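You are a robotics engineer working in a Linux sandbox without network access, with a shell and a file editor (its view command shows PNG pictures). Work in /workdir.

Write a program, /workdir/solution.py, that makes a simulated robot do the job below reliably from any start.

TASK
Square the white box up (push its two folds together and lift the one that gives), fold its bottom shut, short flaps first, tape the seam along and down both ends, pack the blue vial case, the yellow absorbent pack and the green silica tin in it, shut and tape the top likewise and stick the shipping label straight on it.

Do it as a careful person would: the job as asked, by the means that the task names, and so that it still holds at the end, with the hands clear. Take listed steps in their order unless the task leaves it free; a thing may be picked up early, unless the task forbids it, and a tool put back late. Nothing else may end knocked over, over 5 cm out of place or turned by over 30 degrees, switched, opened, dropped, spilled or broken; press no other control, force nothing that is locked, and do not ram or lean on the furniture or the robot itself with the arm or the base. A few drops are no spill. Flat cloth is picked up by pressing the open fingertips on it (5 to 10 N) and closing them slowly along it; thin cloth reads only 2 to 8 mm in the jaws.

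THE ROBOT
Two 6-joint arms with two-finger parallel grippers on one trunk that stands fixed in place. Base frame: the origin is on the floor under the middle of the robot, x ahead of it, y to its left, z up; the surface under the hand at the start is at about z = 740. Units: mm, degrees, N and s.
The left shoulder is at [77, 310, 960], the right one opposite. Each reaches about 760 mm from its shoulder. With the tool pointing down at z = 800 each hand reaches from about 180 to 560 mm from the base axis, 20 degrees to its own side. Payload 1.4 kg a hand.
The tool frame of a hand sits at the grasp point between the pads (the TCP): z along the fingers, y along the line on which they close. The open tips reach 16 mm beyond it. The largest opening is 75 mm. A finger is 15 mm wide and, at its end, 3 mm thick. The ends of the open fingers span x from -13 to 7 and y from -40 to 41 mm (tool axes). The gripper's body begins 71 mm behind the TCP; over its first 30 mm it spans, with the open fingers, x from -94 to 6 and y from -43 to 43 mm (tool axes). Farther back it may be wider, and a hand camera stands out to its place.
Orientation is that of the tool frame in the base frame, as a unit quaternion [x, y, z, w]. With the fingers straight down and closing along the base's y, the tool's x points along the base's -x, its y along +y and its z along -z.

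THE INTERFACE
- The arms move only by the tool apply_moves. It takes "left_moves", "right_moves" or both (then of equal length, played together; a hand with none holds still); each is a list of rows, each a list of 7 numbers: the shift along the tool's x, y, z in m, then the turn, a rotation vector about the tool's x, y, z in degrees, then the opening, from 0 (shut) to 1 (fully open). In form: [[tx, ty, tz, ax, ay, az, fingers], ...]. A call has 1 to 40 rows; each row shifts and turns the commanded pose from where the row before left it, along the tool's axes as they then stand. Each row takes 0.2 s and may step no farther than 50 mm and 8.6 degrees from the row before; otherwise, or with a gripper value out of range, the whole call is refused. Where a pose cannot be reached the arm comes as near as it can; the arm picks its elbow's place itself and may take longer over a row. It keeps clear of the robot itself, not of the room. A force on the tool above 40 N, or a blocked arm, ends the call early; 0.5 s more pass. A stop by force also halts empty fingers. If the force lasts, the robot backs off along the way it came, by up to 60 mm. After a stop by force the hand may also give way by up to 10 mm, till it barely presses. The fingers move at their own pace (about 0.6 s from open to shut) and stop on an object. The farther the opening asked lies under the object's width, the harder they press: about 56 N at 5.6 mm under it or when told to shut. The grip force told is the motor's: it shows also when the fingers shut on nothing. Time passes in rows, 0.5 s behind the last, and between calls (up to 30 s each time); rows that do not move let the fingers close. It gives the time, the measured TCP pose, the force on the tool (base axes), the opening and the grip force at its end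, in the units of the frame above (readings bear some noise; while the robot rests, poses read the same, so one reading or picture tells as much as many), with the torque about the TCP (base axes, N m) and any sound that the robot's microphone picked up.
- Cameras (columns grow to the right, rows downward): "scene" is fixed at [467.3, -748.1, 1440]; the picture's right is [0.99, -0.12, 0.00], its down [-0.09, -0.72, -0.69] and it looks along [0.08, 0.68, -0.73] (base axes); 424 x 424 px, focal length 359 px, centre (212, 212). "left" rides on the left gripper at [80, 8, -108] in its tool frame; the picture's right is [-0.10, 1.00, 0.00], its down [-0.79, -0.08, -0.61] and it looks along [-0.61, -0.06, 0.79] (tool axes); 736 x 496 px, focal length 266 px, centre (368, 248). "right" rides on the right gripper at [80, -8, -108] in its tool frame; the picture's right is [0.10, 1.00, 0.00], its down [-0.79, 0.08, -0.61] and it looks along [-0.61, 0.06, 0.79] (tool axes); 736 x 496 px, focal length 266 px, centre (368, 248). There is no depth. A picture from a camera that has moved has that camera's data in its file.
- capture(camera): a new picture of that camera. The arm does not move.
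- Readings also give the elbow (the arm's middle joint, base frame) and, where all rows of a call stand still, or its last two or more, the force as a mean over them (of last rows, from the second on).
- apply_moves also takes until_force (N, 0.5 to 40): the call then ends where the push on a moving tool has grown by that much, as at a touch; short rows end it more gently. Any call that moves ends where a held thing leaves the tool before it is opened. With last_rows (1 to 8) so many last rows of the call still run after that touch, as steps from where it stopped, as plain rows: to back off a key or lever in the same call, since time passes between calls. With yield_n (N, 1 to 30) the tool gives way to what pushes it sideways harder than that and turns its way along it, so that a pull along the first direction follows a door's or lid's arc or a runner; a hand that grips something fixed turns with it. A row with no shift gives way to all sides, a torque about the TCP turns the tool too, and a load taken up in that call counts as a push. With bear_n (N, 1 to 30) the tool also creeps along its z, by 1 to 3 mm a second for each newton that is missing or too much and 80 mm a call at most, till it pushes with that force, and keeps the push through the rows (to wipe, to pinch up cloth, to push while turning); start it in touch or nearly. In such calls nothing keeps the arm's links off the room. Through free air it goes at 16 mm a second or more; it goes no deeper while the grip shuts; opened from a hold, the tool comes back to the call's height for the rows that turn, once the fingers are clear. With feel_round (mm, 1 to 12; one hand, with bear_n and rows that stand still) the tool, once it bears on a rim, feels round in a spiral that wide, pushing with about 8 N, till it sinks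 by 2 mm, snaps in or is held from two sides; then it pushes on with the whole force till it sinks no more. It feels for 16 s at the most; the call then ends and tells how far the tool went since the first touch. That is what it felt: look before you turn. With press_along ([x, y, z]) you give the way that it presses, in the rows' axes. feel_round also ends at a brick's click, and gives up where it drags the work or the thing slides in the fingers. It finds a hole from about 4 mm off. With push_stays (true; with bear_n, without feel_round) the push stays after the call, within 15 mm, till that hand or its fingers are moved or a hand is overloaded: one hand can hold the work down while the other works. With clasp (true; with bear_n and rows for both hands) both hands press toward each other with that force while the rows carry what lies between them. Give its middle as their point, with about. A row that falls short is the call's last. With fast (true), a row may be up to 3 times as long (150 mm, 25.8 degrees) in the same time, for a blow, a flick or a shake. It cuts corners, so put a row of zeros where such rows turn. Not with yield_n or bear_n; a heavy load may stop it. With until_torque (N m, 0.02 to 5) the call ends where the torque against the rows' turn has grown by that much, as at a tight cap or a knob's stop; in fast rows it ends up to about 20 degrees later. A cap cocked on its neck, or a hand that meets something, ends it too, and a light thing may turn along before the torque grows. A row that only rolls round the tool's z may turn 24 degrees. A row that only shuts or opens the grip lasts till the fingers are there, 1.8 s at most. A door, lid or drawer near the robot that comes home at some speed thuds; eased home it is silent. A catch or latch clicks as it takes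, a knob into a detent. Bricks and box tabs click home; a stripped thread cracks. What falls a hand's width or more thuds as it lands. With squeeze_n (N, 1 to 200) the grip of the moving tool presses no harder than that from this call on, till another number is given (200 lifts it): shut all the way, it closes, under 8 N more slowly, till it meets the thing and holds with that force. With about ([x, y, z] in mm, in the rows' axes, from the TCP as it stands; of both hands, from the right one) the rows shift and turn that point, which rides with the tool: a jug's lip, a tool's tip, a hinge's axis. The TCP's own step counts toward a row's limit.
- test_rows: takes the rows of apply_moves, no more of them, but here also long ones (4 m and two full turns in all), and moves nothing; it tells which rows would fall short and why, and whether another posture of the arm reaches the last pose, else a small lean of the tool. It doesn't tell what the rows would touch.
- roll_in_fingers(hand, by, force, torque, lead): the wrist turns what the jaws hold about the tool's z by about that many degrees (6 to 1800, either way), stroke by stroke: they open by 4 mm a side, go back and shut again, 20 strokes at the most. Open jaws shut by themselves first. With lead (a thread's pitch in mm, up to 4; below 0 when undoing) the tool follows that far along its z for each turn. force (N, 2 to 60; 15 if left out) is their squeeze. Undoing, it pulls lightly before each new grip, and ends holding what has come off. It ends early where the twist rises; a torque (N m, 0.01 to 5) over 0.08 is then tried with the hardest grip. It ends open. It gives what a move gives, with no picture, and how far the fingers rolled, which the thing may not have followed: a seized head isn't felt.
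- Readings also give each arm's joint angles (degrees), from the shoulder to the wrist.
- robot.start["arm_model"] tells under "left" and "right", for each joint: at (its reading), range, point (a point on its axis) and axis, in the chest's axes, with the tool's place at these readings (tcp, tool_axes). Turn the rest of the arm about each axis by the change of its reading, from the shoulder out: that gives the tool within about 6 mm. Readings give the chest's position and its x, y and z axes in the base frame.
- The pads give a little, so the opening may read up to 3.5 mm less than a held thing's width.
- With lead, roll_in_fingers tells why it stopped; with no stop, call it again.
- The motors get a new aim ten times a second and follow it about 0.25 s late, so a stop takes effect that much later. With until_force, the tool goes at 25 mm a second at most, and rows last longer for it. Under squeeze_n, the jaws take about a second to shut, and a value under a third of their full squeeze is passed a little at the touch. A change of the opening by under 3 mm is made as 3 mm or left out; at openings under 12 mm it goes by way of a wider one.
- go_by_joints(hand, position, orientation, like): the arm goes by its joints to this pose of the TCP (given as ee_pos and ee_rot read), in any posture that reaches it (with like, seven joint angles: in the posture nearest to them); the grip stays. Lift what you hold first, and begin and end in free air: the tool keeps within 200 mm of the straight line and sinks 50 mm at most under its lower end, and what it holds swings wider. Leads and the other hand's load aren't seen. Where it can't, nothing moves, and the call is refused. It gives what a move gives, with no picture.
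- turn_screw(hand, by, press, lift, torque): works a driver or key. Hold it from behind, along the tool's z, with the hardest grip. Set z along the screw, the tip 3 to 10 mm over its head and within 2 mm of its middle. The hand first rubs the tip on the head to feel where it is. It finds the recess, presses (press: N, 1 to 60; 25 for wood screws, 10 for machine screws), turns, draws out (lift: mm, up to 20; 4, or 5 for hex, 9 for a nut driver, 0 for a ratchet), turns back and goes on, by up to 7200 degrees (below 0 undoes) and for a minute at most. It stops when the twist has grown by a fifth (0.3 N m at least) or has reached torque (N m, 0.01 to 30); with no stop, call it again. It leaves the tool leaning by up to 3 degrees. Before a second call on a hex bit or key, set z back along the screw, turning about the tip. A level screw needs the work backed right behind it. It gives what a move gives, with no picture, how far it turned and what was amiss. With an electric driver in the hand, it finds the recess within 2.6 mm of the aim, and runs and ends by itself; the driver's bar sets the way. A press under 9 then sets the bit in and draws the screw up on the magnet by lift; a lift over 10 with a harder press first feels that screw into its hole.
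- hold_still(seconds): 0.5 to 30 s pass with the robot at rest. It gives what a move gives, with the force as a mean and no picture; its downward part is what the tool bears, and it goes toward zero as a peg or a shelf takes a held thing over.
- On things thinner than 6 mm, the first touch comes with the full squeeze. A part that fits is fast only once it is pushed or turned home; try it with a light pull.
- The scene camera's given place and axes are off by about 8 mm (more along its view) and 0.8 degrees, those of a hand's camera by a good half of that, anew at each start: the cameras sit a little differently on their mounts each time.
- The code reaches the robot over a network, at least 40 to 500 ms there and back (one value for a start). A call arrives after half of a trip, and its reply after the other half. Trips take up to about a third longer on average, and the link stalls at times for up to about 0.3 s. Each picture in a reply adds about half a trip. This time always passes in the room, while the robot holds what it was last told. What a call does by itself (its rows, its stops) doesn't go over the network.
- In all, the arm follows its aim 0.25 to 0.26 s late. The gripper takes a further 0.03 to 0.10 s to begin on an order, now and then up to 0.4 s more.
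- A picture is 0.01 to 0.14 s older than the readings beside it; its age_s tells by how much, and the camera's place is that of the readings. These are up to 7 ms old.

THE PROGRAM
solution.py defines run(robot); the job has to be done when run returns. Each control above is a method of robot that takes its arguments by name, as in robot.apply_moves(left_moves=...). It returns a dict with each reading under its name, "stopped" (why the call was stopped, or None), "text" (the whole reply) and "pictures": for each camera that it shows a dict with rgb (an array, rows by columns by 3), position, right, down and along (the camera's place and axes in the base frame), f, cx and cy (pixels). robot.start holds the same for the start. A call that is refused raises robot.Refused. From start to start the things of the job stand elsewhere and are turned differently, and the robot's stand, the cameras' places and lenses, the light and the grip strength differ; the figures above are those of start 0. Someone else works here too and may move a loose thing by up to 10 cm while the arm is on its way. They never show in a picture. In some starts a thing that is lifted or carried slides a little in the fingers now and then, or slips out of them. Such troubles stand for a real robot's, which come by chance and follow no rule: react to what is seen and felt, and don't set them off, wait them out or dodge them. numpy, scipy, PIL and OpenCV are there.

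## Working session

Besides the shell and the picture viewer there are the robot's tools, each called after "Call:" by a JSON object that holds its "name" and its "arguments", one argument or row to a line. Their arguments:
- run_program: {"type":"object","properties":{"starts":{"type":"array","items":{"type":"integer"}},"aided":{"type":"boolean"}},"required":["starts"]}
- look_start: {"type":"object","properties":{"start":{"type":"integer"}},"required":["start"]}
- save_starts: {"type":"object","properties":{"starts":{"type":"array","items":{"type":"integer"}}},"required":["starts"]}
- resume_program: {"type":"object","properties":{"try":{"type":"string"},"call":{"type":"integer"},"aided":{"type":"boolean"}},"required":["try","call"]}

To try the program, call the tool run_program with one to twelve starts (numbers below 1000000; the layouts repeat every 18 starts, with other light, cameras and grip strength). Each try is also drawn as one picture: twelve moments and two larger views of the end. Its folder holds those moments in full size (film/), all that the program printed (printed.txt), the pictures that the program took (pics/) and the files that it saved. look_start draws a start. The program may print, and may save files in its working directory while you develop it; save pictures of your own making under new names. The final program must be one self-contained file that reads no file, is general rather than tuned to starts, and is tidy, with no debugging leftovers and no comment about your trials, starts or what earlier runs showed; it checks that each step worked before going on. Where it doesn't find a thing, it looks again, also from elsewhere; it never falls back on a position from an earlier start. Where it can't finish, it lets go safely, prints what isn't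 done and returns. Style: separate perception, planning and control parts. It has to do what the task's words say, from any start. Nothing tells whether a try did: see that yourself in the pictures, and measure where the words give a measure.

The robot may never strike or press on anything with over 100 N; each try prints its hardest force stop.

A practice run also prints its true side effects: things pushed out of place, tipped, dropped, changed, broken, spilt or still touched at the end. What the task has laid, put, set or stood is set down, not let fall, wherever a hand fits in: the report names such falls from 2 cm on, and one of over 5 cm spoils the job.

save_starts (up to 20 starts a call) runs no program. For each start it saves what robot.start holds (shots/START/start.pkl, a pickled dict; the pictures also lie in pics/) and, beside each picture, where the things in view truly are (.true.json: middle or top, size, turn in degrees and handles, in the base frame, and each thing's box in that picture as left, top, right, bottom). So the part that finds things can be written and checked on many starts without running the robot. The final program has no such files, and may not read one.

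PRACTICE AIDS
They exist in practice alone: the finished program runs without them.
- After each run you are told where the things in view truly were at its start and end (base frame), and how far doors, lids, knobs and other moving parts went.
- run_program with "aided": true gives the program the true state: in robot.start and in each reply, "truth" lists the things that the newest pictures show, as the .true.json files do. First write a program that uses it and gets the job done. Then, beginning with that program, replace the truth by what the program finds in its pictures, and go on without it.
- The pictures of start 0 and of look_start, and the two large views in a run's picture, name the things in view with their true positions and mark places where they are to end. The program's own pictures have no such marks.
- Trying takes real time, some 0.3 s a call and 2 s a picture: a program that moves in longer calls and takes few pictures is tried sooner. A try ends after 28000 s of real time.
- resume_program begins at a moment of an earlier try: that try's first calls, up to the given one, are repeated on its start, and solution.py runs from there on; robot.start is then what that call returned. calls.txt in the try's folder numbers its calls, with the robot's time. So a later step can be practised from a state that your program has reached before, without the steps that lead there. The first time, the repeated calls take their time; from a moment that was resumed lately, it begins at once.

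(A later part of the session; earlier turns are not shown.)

```bash
cd /workdir && cat src/e_planning3.py
```

```text
# --- the recipes ----------------------------------------------------------------------

X, Y = EYE[0], EYE[1]
END_WALL = HALF_LENGTH + HALF_CARD
REST = {hand: Aim(tool_at(hand, mirrored(hand, (-10, -25, 125, 45, 10, 0))), 1.0) for hand in HANDS}


def touch(frame, point, R, into, force=0.0, grip=0.0, down=0.0):
    """The fingertips at a point of a frame, leading with the corner that meets the surface first."""
    x, y, _ = np.tanh(4 * into @ R)
    at = vec(9 * x - 3, 3 * y * (grip == 0), 16)
    return Aim(frame @ placing(at, vec(*point), R), grip, frame.R @ into * force - UP * down, at)


def turning(hand, a, b):
    """Aims from one to another that turn the tool the way its joints can go."""
    start, end = joints_at(hand, a.tool), joints_at(hand, b.tool)
    return [b._replace(tool=Frame(a.tool.toward(b.tool, share).p, tool_at(hand, start + (end - start) * share).R))
            for share in (0.25, 0.5, 0.75, 1)]


def both(aim_of):
    return {hand: aim_of(hand, SIDE[hand]) for hand in HANDS}


def way(start, goal, bow):
    """Places from a start to a goal, on a line that may bow toward the robot or away."""
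    return [start.toward(goal, share).shifted(X * bow * sin(180 * share)) for share in (0.25, 0.5, 0.75, 1)]


@recipe(tilt=(0, 14, 40), apart=(60, 110, 150), near=(-40, 10, 60), bow=(-60, 0, 60))
def dragging(flat, goal, tilt, apart, near, bow):
    """Two fingertips on top of the flat box slide it over the table."""
    def press(place, height, force=0, toward=None):
        def aim(hand, side):
            point = vec(-near, apart * side, 11 + height)
            aim = touch(Frame(), place @ point, leaning(-25 * side, tilt, -25 * side), -UP, force)
            drag = (toward or place) @ point - place @ point
            return aim._replace(push=aim.push + drag / (np.linalg.norm(drag) + 1) * force * 0.6)
        return both(aim)

    script, places = Script(), [flat.place, *way(flat.place, goal, bow)]
    script.add("ready", flat.model, **press(flat.place, 45))
    for force in (0, 5):
        script.add("take", flat.model, **press(flat.place, 0, force))
    for place, toward in zip(places, [*places[1:], goal]):
        script.add("shift", flat.at(place).model, **press(place, 0, 5, toward))
    for height in (0, 45):
        script.add("leave", **press(goal, height))
    return script


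@recipe(left_toward=(-110, -50, -10), left_tilt=(20, 45, 70), right_toward=(10, 55, 120), right_tilt=(20, 42, 70),
        left_roll=(-100, 0, 100), right_roll=(-100, 0, 100), follow=(0, 0.5, 1), near=(-25, 0, 25),
        up=(-15, 10, 30), bow=(-60, 0, 60))
def shifting(carton, goal, left_toward, left_tilt, right_toward, right_tilt, left_roll, right_roll,
             follow, near, up, bow):
    """Two fingertips, one on each end wall, slide the box over the table."""
    lean = {"left": (left_toward, left_tilt, left_toward + left_roll),
            "right": (right_toward, right_tilt, right_toward + right_roll)}

    def hold(place, gap, force=0, raised=0):
        middle = (carton.place.yaw + goal.yaw) / 2
        turn = rot_z(follow * (place.yaw - middle) + (middle - 90) / 2 - place.yaw)
        point = vec(0, near, carton.attitude.p[2] + up + raised) - X * up * sin(carton.lean) * sin(carton.tip)
        return both(lambda hand, side: touch(place, point + X * side * (END_WALL + gap),
                                             turn @ leaning(*lean[hand]), -side * X, force))

    script = Script()
    script.add("ready", carton.solid, **hold(carton.place, 28, raised=10))
    script.add("take", carton.solid, **hold(carton.place, 0))
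    for place in (carton.place, *way(carton.place, goal, bow)):
        script.add("shift", carton.at(place).solid, **hold(place, 0, 8))
    for gap in (0, 25):
        script.add("leave", carton.at(goal).solid, **hold(goal, gap, raised=gap / 3))
    return script


SLACK = 9.0


def opened(flat):
    """The box as it lies when the fold that gives has been lifted upright."""
    return Carton(BOX, flat.place @ level(0, 68 + SLACK, 90, 0), tip=90, lean=5)


@recipe(station=((450, 500, 560), (-260, -100, 100), (-25, 0, 25)),
        left_toward=(-115, -90, -50), left_tilt=(15, 22, 36), right_lean=(14, 18, 26), right_forward=(5, 16, 32))
def opening(flat, force, height, left_toward, left_tilt, right_lean, right_forward):
    """One open finger of the right hand pushes its fold toward the other, and carries it up by friction.

    The box opens only if both fingertips push on its lower layer.
    """
    def stop(force=0, down=6, raised=0):
        point = (0, 185 + SLACK, raised + 6 * sin(left_tilt))
        return touch(flat.place, point, leaning(left_toward, left_tilt), -Y, force, down=down)

    def fold(angle, force=0, gap=0, raised=0, grip=1.0):
        point = vec(0, SLACK - 35 - 150 * cos(angle) - gap, max(height, 150 * sin(angle) - 3) + raised)
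        R, tip = axes((tan(right_forward), tan(right_lean), -1), -X), vec(6, -grip * FULL_OPENING / 2, 16)
        return Aim(flat.place @ placing(tip, point, R), grip, flat.place.R @ Y * force, tip)

    script = Script()
    script.add("ready", flat.model, left=stop(0, 0, 35), right=fold(0, 0, SLACK + 14, 30))
    script.add("take", flat.model, left=stop(0, 0), right=fold(0, 0, SLACK + 14))
    script.add("take", left=stop(), right=fold(0, 3))
    for angle, share in ((0, 1), (12, 0.9), (25, 0.6), (45, 0.2)):
        script.add("lift", left=stop(force * share), right=fold(angle, force * share))
    script.add("raise", left=stop(0, 2), right=fold(70))
    script.add("raise", opened(flat).model, left=stop(0, 0), right=fold(86, gap=5, raised=-5, grip=0.0))
    script.add("raise", left=stop(0, 0, 15))
    script.update({"next " + name: run for name, run in overfolding(opened(flat)).items()})
    return script


@recipe(left_toward=(-100, -50, -15), left_tilt=(45, 64, 76), left_yaw=(-60, 40, 90),
        right_toward=(-10, 15, 45), right_tilt=(16, 25, 36), far=(-25, 0, 25), stop_far=(-35, -20, 25))
def overfolding(carton, left_toward, left_tilt, left_yaw, right_toward, right_tilt, far, stop_far):
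    """The walls are pushed well past square, so that they spring back to about square."""
    floor = carton.place @ level(HALF_WIDTH * sin(carton.lean), 0, -90, 0)

    def leant(angle):
        return replace(carton, lean=90 - angle, place=floor @ level(0, -HALF_WIDTH * cos(angle), 90, 0))

    def push(angle, lead):
        along, into = vec(0, -cos(angle), sin(angle)), vec(0, sin(angle), cos(angle))
        point = vec(far, -HALF_LENGTH, HALF_CARD) + along * (138 - max(0, angle - 90) / 8) + into * lead
        return touch(floor, point, leaning(right_toward, right_tilt), into)

    def stop(gap, raised=0):
        point = (stop_far, HALF_LENGTH - 32 * max(0, sin(carton.lean)) + gap, 32 + raised)
        return touch(floor, point, leaning(left_toward, left_tilt, left_yaw), -Y)

    script, start = Script(), min(90 - carton.lean, 95)
    script.add("ready", carton.model, left=stop(20), right=push(start, -22))
    script.add("take", carton.model, left=stop(0), right=push(start, -2))
    for angle in np.linspace(start, 108, 4)[1:]:
        script.add("push", leant(angle).model, right=push(angle, 4))
    script.add("push", leant(108).model, left=stop(45, 15))
    script.add("clear", leant(135).model, left=REST["left"])
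    for angle in (122, 135, 146):
        script.add("over", leant(min(angle, 135)).model, right=push(angle, 4))
    for angle, lead in ((125, 0), (105, -4), (85, -20), (68, -24)):
        script.add("back", right=push(angle, lead))
    script.result = leant(80)
    return script.then(standing_up(leant(80), y=np.clip(floor.p[1], -100, 60)))


@recipe(station=((470, 510, 570), (-170, -20, 130), (65, 90, 115)),
        x=(380, 402, 470), y=(-170, -10, 130), yaw=(62, 90, 118), pitch=(7, 17, 22), last=(14, 19, 27),
        lift=(25, 45, 70), up=(0, 16, 30))
def standing_up(carton, x, y, yaw, pitch, last, lift, up):
    """Both hands pinch the short flaps that face the robot and turn that end up.

    The wrists cannot turn all the way, so the flaps swing in a light grip for the last part.
    """
    grasp = axes((0, sin(pitch), -cos(pitch)), Y)

    def pinch(box, grip, back=0, raised=0, turn=0):
        return both(lambda hand, side: Aim(box.frame.raised(raised) @ Frame(
            (side * HALF_LENGTH - up * sin(box.lean), -up * cos(box.lean), 83 + back), rot_x(turn) @ grasp), grip))

    def tipped(tip):
        box = replace(carton, lean=0.0, tip=tip)
        shift = HALF_WIDTH * (1 - cos(tip)) + box.depth * sin(tip)
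        return box.at(level(x, y, yaw) @ Frame(Y * shift))

    script = Script()
    script.add("ready", carton.solid, **pinch(carton, 0.6, 68, 15))
    script.add("take", carton.solid, **pinch(carton, 0.6, 55))
    script.add("take", carton.solid, **pinch(carton, 0.6))
    for share in np.linspace(0, 1, 7):
        box = replace(carton, lean=0.0, tip=90 + (last - 90) * share,
                      place=carton.place.toward(tipped(last).place, share))
        height = lift + (12 - lift) * share
        script.add("turn", box.at(box.place.raised(height)).solid, **pinch(box, 0, raised=height))
    script.add("rest", **pinch(tipped(last), 0, raised=1))
    for tip in np.linspace(last, 0, 3)[1:]:
        script.add("swing", tipped(tip).solid, **pinch(tipped(tip), 0, raised=-1, turn=tip - last))
    script.add("leave", tipped(0).solid, **pinch(tipped(0), 0.5, 68, turn=-last - 15))
    script.result = tipped(0)
    return script.then(folding_short(tipped(0)))


def flap_touch(top, outward, hinge, R, angle, out=HALF_CARD, radius=57, along=ZERO):
    """A fingertip on the outside of a flap that is folded in by an angle."""
    up, normal = UP * cos(angle) - outward * sin(angle), outward * cos(angle) + UP * sin(angle)
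    return touch(top, hinge + along + up * radius + normal * out, R, -normal)


@recipe(station=((380, 425, 470), (-170, -10, 130), (62, 90, 118)), forward=(2, 8, 16), near=(-25, -8, 20))
def folding_short(carton, forward, near):
    """Each short flap is pushed deep into the box, so that it springs back to about level."""
    def at(left, right, **how):
        def aim(hand, side):
            angle, tilt = left if hand == "left" else right
            R = axes((-side * tan(tilt), -tan(forward), -1), side * X)
            return flap_touch(carton.top, side * X, vec(side * HALF_LENGTH, near, SHORT_HINGE - LID), R, angle, **how)
        return both(aim)

    script = Script()
    bare = carton.model._replace(blocks=[b for k, b in enumerate(carton.model.blocks) if k not in (1, 4)])
    script.add("ready", carton.model, **at((0, 32), (0, 32), out=28, radius=105))
    script.add("take", carton.model, **at((0, 32), (0, 32), out=22))
    for angle in (0, 25, 50, 75, 100, 130):
        script.add("fold", bare, **at((angle, 32), (angle, 32)))
    deep, aside = ((145, 20), (160, 8), (172, 7), (160, 8), (145, 20), (130, 35)), (130, 35)
    for stage in deep:
        script.add("deep", bare, **at(stage, aside))
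    for stage in deep:
        script.add("deep", bare, **at(aside, stage))
    for angle in (100, 60):
        script.add("leave", bare, **at((angle, 32), (angle, 32)))
    script.add("leave", bare, **at((30, 32), (30, 32), radius=110))
    return script


TAPING_STATION = ((420, 490, 540), (-170, -60, 60), (118, 134, 152))


@recipe(station=TAPING_STATION, right_along=(-60, 0, 40), right_slant=(-0.1, 0.3, 0.9), right_tilt=(28, 38, 52),
        left_along=(-10, 15, 70), left_slant=(0.05, 0.15, 0.6), left_tilt=(42, 55, 68))
def folding_long(carton, right_along, right_slant, right_tilt, left_along, left_slant, left_tilt):
    """Both long flaps are pushed a little past level."""
    def at(angle, **how):
        def one(outward, along, z):
            return flap_touch(carton.top, outward, outward * HALF_WIDTH + UP * (LONG_HINGE - LID), axes(z, Y),
                              angle, along=X * along, **how)
        return {"right": one(Y, right_along, (right_slant, -sin(right_tilt), -cos(right_tilt))),
                "left": one(-Y, left_along, (-sin(left_tilt), left_slant, -cos(left_tilt)))}

    def folded(angle):
        return replace(carton, flaps=(90.0, 90.0, angle, angle)).solid

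    script = Script()
    script.add("ready", carton.model, **at(0, out=25, radius=105))
    script.add("take", carton.model, **at(0, out=22, radius=55))
    for angle in (0, 25, 50, 75, 90):
        script.add("fold", folded(angle), **at(angle, radius=55))
    script.add("fold", **at(107, radius=55))
    for angle in (80, 50):
        script.add("leave", **at(angle, radius=55))
    script.add("leave", folded(45), **at(25, out=10, radius=85))
    return script


@recipe(station=TAPING_STATION, hold_along=(55, 70, 90), hold_tilt=(35, 52, 65), brace_along=(-30, 45, 62),
        brace_toward=(100, 130, 150), brace_tilt=(35, 62, 76), brace_grip=(0.6, 0.8, 1), flip=[0, 180])
def taping(carton, gun, grasp, hold_along, hold_tilt, brace_along, brace_toward, brace_tilt, brace_grip, flip):
    """The left hand holds the flaps shut, then steadies the box; the right one rolls the tape on."""
    script, top, box = Script(), carton.top, replace(carton, flaps=SHUT).solid
    wall = END_WALL + ROLLER_RADIUS

    def roll(name, along, height, lean, push=ZERO, **left):
        R = axes(Y, (-sin(lean), 0, -cos(lean)))
        place = top @ placing(ROLLER, vec(along, 0, height), R)
        aim = Aim(place @ grasp, 0.0, top.R @ push, grasp.inverse @ ROLLER)
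        script.add(name, box, carried=gun.at(place).model, right=aim, **left)

    def hold(height, force=0):
        return touch(top, (hold_along, 0, height), axes((-sin(hold_tilt), 0, -cos(hold_tilt)), X), -UP, force, 1.0)

    def brace(height, force=0):
        across = -66 + brace_grip * FULL_OPENING / 2 * abs(cos(brace_toward))
        return touch(top, (brace_along, across, height), leaning(brace_toward, brace_tilt, brace_toward + flip),
                     -UP, force, brace_grip)

    roll("ready", -wall - 40, -25, -20, left=hold(75))
    for height, force in ((0, 0), (0, 15)):
        script.add("hold", box, left=hold(height, force))
    for along, height, force in ((-wall - 15, -50, 0), (-wall, -50, 0), (-wall, -50, 6), (-wall, 0, 6)):
        roll("start", along, height, -20, X * force)
    for angle in (30, 60, 90):
        roll("start", -END_WALL - ROLLER_RADIUS * cos(angle), ROLLER_RADIUS * sin(angle), -20 + angle * 5 / 9,
             6 * (X * cos(angle) - UP * sin(angle)))
    roll("start", hold_along - 90, ROLLER_RADIUS, 30, -7 * UP)
    for aim in (hold(0), hold(35), *turning("left", hold(35), brace(35)), brace(0), brace(0, 22)):
        roll("brace", hold_along - 90, ROLLER_RADIUS, 30, -7 * UP, left=aim)
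    for along, lean in ((40, 30), (80, 38)):
        roll("finish", along, ROLLER_RADIUS, lean, -7 * UP)
    for angle in (0, 30, 60, 90):
        roll("finish", END_WALL + ROLLER_RADIUS * sin(angle), ROLLER_RADIUS * cos(angle), 50 + angle / 9,
             -7 * (X * sin(angle) + UP * cos(angle)))
    roll("finish", wall, -52, 60, -7 * X)
    roll("cut", wall, -52, 30, -4 * X)
    roll("leave", wall + 20, -52, 30)
    roll("leave", wall + 20, 45, 30, left=brace(0))
    script.add("leave", box, left=brace(35))
    return script


@recipe(station=((385, 440, 490), (-170, -10, 130), (62, 90, 118)),
        x=(440, 495, 540), y=(-170, -10, 130), yaw=(65, 90, 115), cant=(8, 12, 15), roll=(12, 25, 42), up=(30, 42, 48))
def laying_down(carton, x, y, yaw, cant, roll, up):
    """The open fingertips clasp the end walls and turn the open end from below toward the robot."""
    fin = vec(0, -cos(roll), -sin(roll))

    def clasp(box, gap, force=0):
        return both(lambda hand, side: touch(
            box.frame, (side * (END_WALL + gap), -up, 0),
            axes(-side * X * cos(cant) - fin * sin(cant), -fin), -side * X, force, 1.0))

    script, lying = Script(), replace(carton, place=level(x, y, yaw), tip=90.0)
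    script.add("ready", carton.solid, **clasp(carton, 25))
    for force in (0, 15):
        script.add("take", carton.solid, **clasp(carton, 0, force))
    for share in np.linspace(0, 1, 7):
        box = replace(carton, place=carton.place.toward(lying.place, share).raised(14), tip=180 - 90 * share)
        script.add("turn", box.solid, **clasp(box, 0, 15))
    for gap, force in ((0, 15), (0, 0), (25, 0)):
        script.add("leave", lying.solid, **clasp(lying, gap, force))
    script.result = lying
    return script.then(standing_up(lying, x=420, y=y))


def grasp_of(point, tilt, flipped=False, turn=0.0):
    """The tool in a thing's frame, pointing down and along its x."""
    return Frame(ZERO, rot_z(turn)) @ Frame(point, axes((sin(tilt), 0, -cos(tilt)), X if flipped else -X))


# The gun can be picked up as it lies only with the near grasp, and worked only with the other.
NEAR_GRASP = grasp_of((-99.5, HANDLE[1], 21), 20)
WORKING_GRASP = grasp_of((-85.5, HANDLE[1], 21), 15, flipped=True)


def add_taking(script, thing, hand, grasp, opening, lift):
    tool = thing.place @ grasp
    script.add("ready", thing.model, **{hand: Aim(tool.backed(75), opening), OTHER[hand]: REST[OTHER[hand]]})
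    script.add("take", thing.model, **{hand: Aim(tool, opening)})
    script.add("lift", **{hand: Aim(tool.raised(lift), 0.0)})
    script.grasp = grasp


def moving(thing, hand, grasp, goal, opening, lift):
    script = Script()
    add_taking(script, thing, hand, grasp, opening, lift)
    for place in way(thing.place.raised(lift), goal.raised(lift), 0):
        script.add("carry", carried=thing.at(place).model, **{hand: Aim(place @ grasp, 0.0)})
    script.add("put", **{hand: Aim(goal @ grasp, 0.0)})
    for back in (0, 75):
        script.add("leave", thing.at(goal).model, **{hand: Aim((goal @ grasp).backed(back), opening)})
    script.result = thing.at(goal)
    return script


def item_grasp(item, tilt, ahead, flipped, end, spin):
    height = ITEM_SIZE[item.name][2]
    if item.name == TIN:
        return grasp_of((0, 0, height - 12), tilt, flipped, spin - item.place.yaw)
    return grasp_of((ahead, 0, height - 10), tilt, flipped, end)


@recipe(tilt=(0, 15, 40), spin=(-100, 0, 100), turn=(-90, 0, 90), lift=(12, 20, 120), end=[0, 180], flipped=[False, True])
def setting_aside(item, hand, spot, tilt, spin, turn, lift, end, flipped):
    grasp = item_grasp(item, tilt, 0, flipped, end, spin)
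    return moving(item, hand, grasp, level(*spot[:2], item.place.yaw + turn), 1.0, lift)


@recipe(x=(400, 520, 640), y=(-560, -420, -250), yaw=(30, 62, 100), lift=(15, 25, 60))
def parking_gun(gun, x, y, yaw, lift):
    """The gun is laid down at an angle at which the working grasp is within reach."""
    script = moving(gun, "right", NEAR_GRASP, level(x, y, yaw), 0.7, lift)
    script.update({"next " + name: run for name, run in taking_gun(script.result).items()})
    return script


@recipe(lift=(25, 50, 60))
def returning_gun(gun, home, lift):
    return moving(gun, "right", NEAR_GRASP, home, 0.7, lift)


@recipe()
def taking_gun(gun):
    script = Script()
    add_taking(script, gun, "right", WORKING_GRASP, 0.7, 60)
    return script


FLOOR = HALF_CARD - SHORT_HINGE


@recipe(station=((360, 420, 480), (-170, 0, 150), (55, 90, 125)),
        tilt=(0, 10, 30), ahead=(-10, 5, 26), along=(-12, 0, 12), cant=(4, 12, 16), spin=(-100, 0, 100),
        end=[0, 180], flipped=[False, True])
def packing(carton, item, hand, across, base, tilt, ahead, along, cant, spin, end, flipped):
    """An item goes in lengthwise, canted so that the hand stays in the middle of the box."""
    script, size = Script(), ITEM_SIZE[item.name]
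    grasp = item_grasp(item, tilt, ahead, flipped, end, spin)
    add_taking(script, item, hand, grasp, 1.0, 60)
    heading = spin - item.place.yaw if item.name == TIN else end
    slant = np.sign(across) * cant
    R = rot_x(slant) @ rot_z(90 + 90 * SIDE[hand] - heading)
    inside = carton.frame @ Frame((along, across, FLOOR + base + size[1] / 2 * sin(cant)), R)
    out = carton.frame.R @ vec(0, -across, LONG_HINGE + FLAP + 20 - FLOOR - base)
    loose = (size[1] + 7) / FULL_OPENING
    for name, share, grip in (("above", 1, 0), ("lower", 0.6, 0), ("lower", 0.3, 0), ("lower", 0, 0),
                              ("leave", 0.1, loose), ("leave", 0.6, loose), ("leave", 1, loose)):
        script.add(name, carton.model, False, **{hand: Aim(inside.shifted(out * share) @ grasp, grip or size[1] / 75)})
    script.result = item.at(carton.frame @ level(along, across, 0, FLOOR + base))
    return script
```

```bash
cd /workdir && cat src/f_control.py src/g_job.py
```

```text
# ======================================================================================
# Control
# ======================================================================================

# What a hand carries: the thing as it lay, the tool's frame in that of the thing, and its weight.
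Load = namedtuple("Load", "thing grasp weight")


class Arms:
    """Moves both arms by true poses of their tools, allowing for their soft, offset joints."""

    def __init__(self, robot):
        self.robot, self.reply = robot, robot.start
        self.offsets = {hand: np.zeros(6) for hand in HANDS}
        self.load = dict.fromkeys(HANDS)
        self.aim = {hand: Aim(self.tool(hand), 1.0) for hand in HANDS}
        self.told = {hand: tool_at(hand, self.readings(hand)) for hand in HANDS}
        self.heard = ""

    # --- readings ---

    def readings(self, hand):
        j, side = self.reply[hand + "_joint angles"], -SIDE[hand]
        return vec(side * j[0], j[1], j[3], j[4], side * (j[5] - 90), side * j[6])

    def joints(self, hand):
        return self.readings(hand) + self.offsets[hand]

    def tool(self, hand):
        return tool_at(hand, self.joints(hand))

    def width(self, hand):
        return self.reply[hand + "_grip_width"]

    def pushing(self, hand, at=FINGERTIP):
        """The force that the hand exerts, judged by how far its joints give."""
        give = np.radians(joints_at(hand, self.told[hand]) - self.readings(hand))
        trust = 1 / vec(1.2, 1.2, 1.2, 0.1, 0.1, 0.08)
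        levers = jacobian(hand, self.joints(hand), self.tool(hand) @ at).T
        return np.linalg.lstsq(levers * trust[:, None], JOINT_STIFFNESS * give * trust, rcond=None)[0]

    def shape(self, hand, q=None, grip=None):
        q = self.joints(hand) if q is None else q
        shape = arm_shape(hand, q, self.width(hand) / FULL_OPENING if grip is None else grip)
        if self.load[hand]:
            thing, grasp, _ = self.load[hand]
            shape = balls(shape, carried(tool_at(hand, q) @ grasp.inverse, bulk(thing.form)))
        return shape

    def recalibrate(self, offsets):
        self.offsets = offsets
        for hand in HANDS:
            q = joints_at(hand, self.told[hand]) + offsets[hand]
            self.aim[hand] = Aim(tool_at(hand, q), self.aim[hand].grip)

    def anchor(self, hand):
        """Makes the robot's own idea of the commanded pose the same as the one kept here."""
        told = self.told[hand]
        self._take(self.robot.go_by_joints(
            hand=hand, position=told.p.tolist(), like=list(self.reply[hand + "_joint angles"]),
            orientation=Rotation.from_matrix(told.R).as_quat().tolist()))

    # --- moves ---

    def move(self, step=30.0, turn=6.0, squeeze=None, touch=None, **ways):
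        """Leads each named hand straight through its aims, in step with the other one.

        With touch, the move ends at a push of that many newtons; the result tells whether it did.
        """
        ways = {hand: [as_aim(aim) for aim in (way if isinstance(way, list) else [way])]
                for hand, way in ways.items()}
        tracks = {hand: [self.aim[hand]] for hand in ways}
        for k in range(max(map(len, ways.values()))):
            legs = {hand: (tracks[hand][-1], way[min(k, len(way) - 1)]) for hand, way in ways.items()}
            count = max(rows_needed(a, b, step, turn) for a, b in legs.values())
            for hand, (a, b) in legs.items():
                tracks[hand] += [between(a, b, (i + 1) / count) for i in range(count)]
        options = {"squeeze_n": squeeze, "until_force": touch}
        stopped = self._play({hand: track[1:] for hand, track in tracks.items()},
                             {name: value for name, value in options.items() if value})
        if stopped and not touch:
            raise Trouble("a move was stopped: " + stopped)
        return bool(stopped)

    def follow(self, poses, step=6.0, turn=3.0, **how):
        """Goes through the poses of a script."""
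        ways = {hand: [self.aim[hand]] for hand in HANDS if any(hand in pose.aims for pose in poses)}
        for pose, (hand, way) in product(poses, ways.items()):
            way.append(pose.aims.get(hand, way[-1]))
        return self.move(step, turn, **how, **{hand: way[1:] for hand, way in ways.items()})

    def grip(self, squeeze=200, **grips):
        self.move(squeeze=squeeze, **{hand: [self.aim[hand]._replace(grip=grip)] * 2
                                      for hand, grip in grips.items()})

    def travel(self, blocks, **goals):
        """Takes each named hand to its aim through free air."""
        goals = {hand: as_aim(goal) for hand, goal in goals.items()}
        goals = {hand: between(self.aim[hand], goal, 1.0) for hand, goal in goals.items()}
        routes = self._routes(blocks, goals)
        for stage in [routes] if self._fit_together(routes, goals) else [[r] for r in routes]:
            count = max(len(way) for _, way in stage)
            self.move(step=45, turn=7.5, **{
                hand: [Aim(tool_at(hand, way[min(k, len(way) - 1)]), goals[hand].grip)
                       for k in range(count)] for hand, way in stage})

    def _routes(self, blocks, goals):
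        """The ways of the hands, in an order in which they can be gone one after the other."""
        failure = None
        for order in (list(goals), list(goals)[::-1])[:len(goals)]:
            at, routes = {hand: joints_at(hand, self.aim[hand].tool) for hand in HANDS}, []
            try:
                for hand in order:
                    goal, other = joints_at(hand, goals[hand].tool), OTHER[hand]
                    if joint_margin(goal) < 0:
                        raise Trouble(f"the {hand} hand cannot reach its goal")
                    grip = goals[hand].grip
                    route = Route(hand, lambda q: self.shape(hand, q, grip), blocks,
                                  self.shape(other, at[other]), at[hand], goal)
                    if route.ends[1][1] < -3:
                        raise Trouble(f"the {hand} hand has no room at its goal")
                    way = route.find()
                    routes.append((hand, np.vstack([joint_line(a, b, 6) for a, b in zip(way, way[1:])])))
                    at[hand] = goal
                return routes
            except Trouble as trouble:
                failure = trouble
        raise failure

    def _fit_together(self, routes, goals):
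        if len(routes) < 2:
            return True
        apart = [gap_between(*(self.shape(hand, way[min(k, len(way) - 1)], goals[hand].grip)
                               for hand, way in routes))
                 for k in range(max(len(way) for _, way in routes))]
        return min(apart) >= min(2 * TRAVEL_GAP, apart[0], apart[-1])

    def _command(self, hand, aim):
        """The pose to tell the robot so that the tool is at its aim and pushes as it should."""
        q = joints_at(hand, aim.tool)
        torque = jacobian(hand, q, aim.tool @ aim.at).T @ aim.push
        if self.load[hand]:
            _, grasp, weight = self.load[hand]
            torque += jacobian(hand, q, (aim.tool @ grasp.inverse).p)[2] * weight
        q = q - self.offsets[hand] + np.degrees(torque / JOINT_STIFFNESS)
        if joint_margin(q) < 0:
            raise Trouble(f"the {hand} hand cannot reach {aim.tool.p.round()}")
        return tool_at(hand, q)

    def _play(self, tracks, options):
        commands = {hand: [self.told[hand]] + [self._command(hand, aim) for aim in track]
                    for hand, track in tracks.items()}
        count = len(next(iter(tracks.values())))
        for first in range(0, count, 40):
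            part = range(first, min(first + 40, count))
            rows = {hand + "_moves": [row(*commands[hand][k:k + 2], tracks[hand][k].grip) for k in part]
                    for hand in tracks}
            self._take(self.robot.apply_moves(**rows, **options))
            for hand in tracks:
                self.aim[hand], self.told[hand] = tracks[hand][part[-1]], commands[hand][part[-1] + 1]
                if self.reply["stopped"]:
                    self.aim[hand] = Aim(self.tool(hand), self.aim[hand].grip)
                    self.told[hand] = tool_at(hand, self.readings(hand))
            if self.reply["stopped"]:
                break
        return self.reply["stopped"]

    def _take(self, reply):
        self.reply = reply
        self.heard += str(reply.get("heard") or "")


def as_aim(goal):
    return goal if isinstance(goal, Aim) else Aim(goal)


def rows_needed(a, b, step, turn):
    distance, angle = a.tool.apart(b.tool)
    return int(max(1, np.ceil(max(distance / step, angle / turn, np.linalg.norm(b.push - a.push) / 3))))


def between(a, b, share):
    return Aim(a.tool.toward(b.tool, share), a.grip if b.grip is None else b.grip,
               a.push + (b.push - a.push) * share, a.at + (b.at - a.at) * share)


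def row(before, after, grip):
    change = before.inverse @ after
    return [*(change.p / 1000).tolist(), *turn_of(change.R).tolist(), float(grip)]


# ======================================================================================
# The job
# ======================================================================================

# Postures of the left arm from which its camera sees the table; the right arm mirrors them.
SURVEY = ((-29, -42, 145, 18, 24, -59), (-53, -42, 149, 23, -53, 20), (-25, 15, 95, 50, 0, -25),
          (14, 10, 95, 58, 0, 0), (16, 10, 104, 29, 63, 99), (-55, -15, 111, 70, -19, 95),
          (30, 30, 103, 62, 60, -81), (-10, -25, 125, 45, 10, 0))
LOOKOUTS = (SURVEY[7], SURVEY[0], SURVEY[1], SURVEY[3])
UNKNOWN_TABLE = [block((900, 0, 790), (1280, 2000, 100)), block((900, 0, 900), (520, 2000, 400))]
# Where each item lies across the box, and how high above its floor.
STOWAGE = {CASE: (-32, 0), PACK: (32, 0), TIN: (28, ITEM_SIZE[PACK][2])}


class Worker:
    """Looks, makes room, and picks things up and puts them down."""

    def __init__(self, robot):
        self.arms = Arms(robot)
        self.eyes = Eyes(robot, self.arms)
        self.bench = Bench()
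        self.things = self.bench.things

    def travel(self, **goals):
        self.arms.travel([*self.bench.blocks(), self.bench.table], **goals)

    def survey(self):
        for hand in HANDS:
            self.arms.anchor(hand)
        views, readings = [], []
        for posture in SURVEY:
            self.arms.travel(TRUNK + UNKNOWN_TABLE, **postured(posture, HANDS))
            views += self.eyes.look(*(CAMERAS if posture in LOOKOUTS[::2] else HANDS))
            readings += [self.arms.readings(hand) for hand in HANDS]
        self.eyes.calibrate(views, readings, self.bench)

    def glance(self, name, *states):
        """Looks for a thing without moving, and tells whether it was found."""
        views = self.eyes.look()
        self.bench.review(views, name)
        return self.bench.find(name, views, states)

    def seek(self, name, *states):
        """Looks for a thing from one place after another."""
        views = []
        for posture in LOOKOUTS:
            self.travel(**postured(posture, [hand for hand in HANDS if not self.arms.load[hand]]))
            views += self.eyes.look()
            self.bench.review(views, name)
            if self.bench.find(name, views, states):
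                return self.things[name]
        raise Trouble(f"the {name} is not to be seen")

    def see(self, name, *states):
        return self.things[name] if self.glance(name, *states) else self.seek(name, *states)

    def make_room(self, recipe, name, *also):
        """Moves what has to be moved for a recipe, and gives it with all its values settled."""
        for _ in range(7):
            plan = Planner(self.bench, *(self.things[one] for one in (name, *also))).plan(recipe)
            if plan.in_the_way:
                self.set_aside(plan.in_the_way[0], plan.script.sweep)
            elif plan.place:
                self.shift(name, plan.place)
            else:
                return recipe.given(**plan.values)
            recipe = recipe.like(plan.values)
        raise Trouble(f"no room can be made to work on the {name}")

    def prepare(self, recipe, *names):
        """Takes the hands to the first pose of a recipe, and gives it settled for the things as seen from there."""
        for _ in range(4):
            settled = self.make_room(recipe, *names)
            before = [self.things[name] for name in names]
            self.travel(**settled(*before)["ready"][0].aims)
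            seen = self.glance(names[-1])
            if not seen:
                self.seek(names[-1])
            if not has_moved(before[-1], self.things[names[-1]]):
                self.travel(**settled(*(self.things[name] for name in names))["ready"][0].aims)
                return settled
        raise Trouble(f"the {names[-1]} does not stay where it is")

    def script(self, recipe, name):
        return self.prepare(recipe, name)(self.things[name])

    def shift(self, name, goal):
        script = self.script((dragging if name == FLAT else shifting).given(goal=goal), name)
        self.arms.follow(script["take"], 5)
        self.arms.follow(script["shift"], 7, 2)
        self.bench.put(self.things[name].at(goal))
        self.arms.follow(script["leave"])
        self.see(name)

    def pick_up(self, name, hand, script):
        width, squeeze, weight = HOLDING[name]
        self.arms.follow(script["take"], 10)
        self.arms.grip(squeeze, **{hand: 0.0})
        if abs(self.arms.width(hand) - width) > 7:
            raise Trouble(f"the {name} is not in the fingers")
        self.arms.load[hand] = Load(self.things.pop(name), script.grasp, weight)
        self.arms.follow(script["lift"], 10)

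    def put_down(self, hand, place, opening):
        """Sets what a hand carries down from just above a place, and lets go of it."""
        thing, grasp, _ = self.arms.load[hand]
        self.arms.move(5, **{hand: place @ grasp})
        self.arms.load[hand] = None
        self.bench.put(thing.at(place))
        self.arms.grip(**{hand: opening})
        self.arms.move(12, **{hand: (place @ grasp).backed(75)})

    def move_thing(self, name, hand, recipe):
        script = self.script(recipe, name)
        self.pick_up(name, hand, script)
        self.arms.follow(script["carry"], 20, 5)
        self.put_down(hand, script.result.place, script["leave"][0].aims[hand].grip)
        self.see(name)

    def set_aside(self, name, sweep):
        item = self.things[name]
        hand = nearer_hand(item)
        spot = Planner(self.bench, item).free_spot(hand, sweep)
        self.move_thing(name, hand, setting_aside.given(hand=hand, spot=spot))


# The width of each thing in the fingers, the squeeze for it, and its weight.
HOLDING = {CASE: (50, 15, 1), PACK: (51, 10, 0.5), TIN: (48, 15, 0.5), GUN: (21, 200, 4)}


def postured(posture, hands):
    return {hand: Aim(tool_at(hand, mirrored(hand, posture)), 1.0) for hand in hands}


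def has_moved(before, after):
    distance, angle = before.place.apart(after.place)
    return distance > 16 or angle > 8


def nearer_hand(thing):
    return "left" if thing.place.p[1] > 0 else "right"


class Job(Worker):
    """The steps of the task."""

    def __init__(self, robot):
        super().__init__(robot)
        self.gun_home = self.gun_park = None

    def steps(self):
        return [("find the things", self.survey),
                ("square the box up", self.square_up),
                ("stand the box on end", self.stand_up),
                ("fold the bottom's short flaps in", self.fold_short),
                ("shut and tape the bottom", self.shut_and_tape),
                ("turn the box over", self.turn_over),
                *((f"pack the {name}", partial(self.pack, name)) for name in STOWAGE),
                ("fold the top's short flaps in", self.fold_short),
                ("shut and tape the top", self.shut_and_tape),
                ("put the tape gun back", self.return_gun)]

    @property
    def box(self):
        return self.things[BOX]

    def change_box(self, **changes):
        self.bench.put(replace(self.box, **changes))

    def square_up(self):
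        if FLAT in self.things:
            script = self.script(opening.given(force=22, height=6.5), FLAT)
            self.arms.follow(script["take"], 4)
            self.arms.follow(script["lift"][:1], 5)
            self.arms.follow(script["lift"][1:2], 5)
            snap()
            self.arms.follow(script["lift"][2:], 5)
            snap()
            self.arms.follow(script["raise"], 6)
            self.bench.put(opened(self.things.pop(FLAT)))
            if not self.glance(BOX):
                raise Trouble("the fold has not come up")
            script = self.make_room(overfolding.here(), BOX)(self.box)
            self.travel(left=script["ready"][0].aims["left"])
        else:
            script = self.script(overfolding, BOX)
        for name, step in (("take", 5), ("push", 6), ("clear", 25), ("over", 7), ("back", 10)):
            self.arms.follow(script[name], step, step / 4 + 2)
        self.bench.put(script.result)
        if abs(self.see(BOX).lean) > 30:
            raise Trouble("the box has sprung back too far")

    def stand_up(self):
        script = self.script(standing_up, BOX)
        self.arms.follow(script["take"], 8)
        self.arms.grip(25, left=0.0, right=0.0)
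        self.arms.follow(script["turn"], 8, 2.5)
        self.arms.follow(script["rest"], 3)
        self.arms.grip(3, left=0.0, right=0.0)
        self.arms.follow(script["swing"], 3)
        self.bench.put(script.result)
        self.arms.grip(left=0.5, right=0.5)
        self.arms.follow(script["leave"], 10)
        self.see(BOX)

    def fold_short(self):
        script = self.script(folding_short, BOX)
        for name, step in (("take", 10), ("fold", 6), ("deep", 5), ("leave", 8)):
            self.arms.follow(script[name], step, 4)
        self.change_box(flaps=(86.0, 86.0, *self.box.flaps[2:]))
        if min(self.see(BOX).flaps[:2]) < 78:
            raise Trouble("a short flap has sprung back too far")

    def fold_long(self):
        script = self.script(folding_long.here(), BOX)
        for name, step in (("take", 10), ("fold", 5), ("leave", 8)):
            self.arms.follow(script[name], step)
        self.change_box(flaps=(90.0, 90.0, 45.0, 45.0))
        if min(self.see(BOX).flaps[2:]) < 28:
            raise Trouble("a long flap has sprung back too far")

    def shut_and_tape(self):
        self.make_room(taping.given(grasp=WORKING_GRASP), BOX, GUN)
        self.fold_long()
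        self.take_gun()
        self.tape()
        self.park_gun()

    def take_gun(self):
        if not self.gun_home:
            self.prepare(parking_gun, GUN)
            self.gun_home = self.things[GUN].place
            self.move_thing(GUN, "right", parking_gun)
        self.pick_up(GUN, "right", self.script(taking_gun, GUN))

    def tape(self):
        gun, grasp, _ = self.arms.load["right"]
        recipe = taping.given(grasp=grasp).here()
        recipe = recipe.given(**Planner(self.bench, self.box, gun).plan(recipe).values)
        self.travel(**recipe(self.box, gun)["ready"][0].aims)
        self.glance(BOX)
        script = recipe(self.box, gun)
        for name, step in (("ready", 8), ("hold", 5), ("start", 4), ("brace", 8), ("finish", 4), ("cut", 4), ("leave", 8)):
            self.arms.follow(script[name], step)
        self.change_box(flaps=SHUT)

    def park_gun(self):
        gun, grasp, _ = self.arms.load["right"]
        self.travel(left=REST["left"], right=(gun.place @ grasp).raised(60))
        self.put_down("right", gun.place, 0.7)
        self.see(GUN)

    def return_gun(self):
        self.move_thing(GUN, "right", returning_gun.given(home=self.gun_home))

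    def turn_over(self):
        if not self.box.bottom_shut:
            self.change_box(tip=180.0, lean=0.0, flaps=UPRIGHT, bottom_shut=True)
        if self.box.tip == 180:
            script = self.script(laying_down, BOX)
            self.arms.follow(script["take"], 4)
            self.arms.follow(script["turn"], 6)
            self.bench.put(script.result)
            self.arms.follow(script["leave"], 4)
            self.see(BOX)
        self.stand_up()

    def pack(self, name):
        hand, (across, base) = nearer_hand(self.things[name]), STOWAGE[name]
        recipe = self.prepare(packing.given(hand=hand, across=across, base=base), BOX, name)
        item = self.things[name]
        script = recipe(self.box, item)
        self.pick_up(name, hand, script)
        self.travel(**{hand: script["above"][0].aims[hand]._replace(grip=0.0)})
        self.glance(BOX)
        script = recipe(self.box, item)
        self.arms.move(10, **{hand: [pose.aims[hand]._replace(grip=0.0) for pose in script["above"] + script["lower"]]})
        self.arms.load[hand] = None
        self.arms.grip(**{hand: script["leave"][0].aims[hand].grip})
        self.arms.follow(script["leave"], 12)


def run(robot):
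    job = Job(robot)
    for what, step in job.steps():
        step()
```

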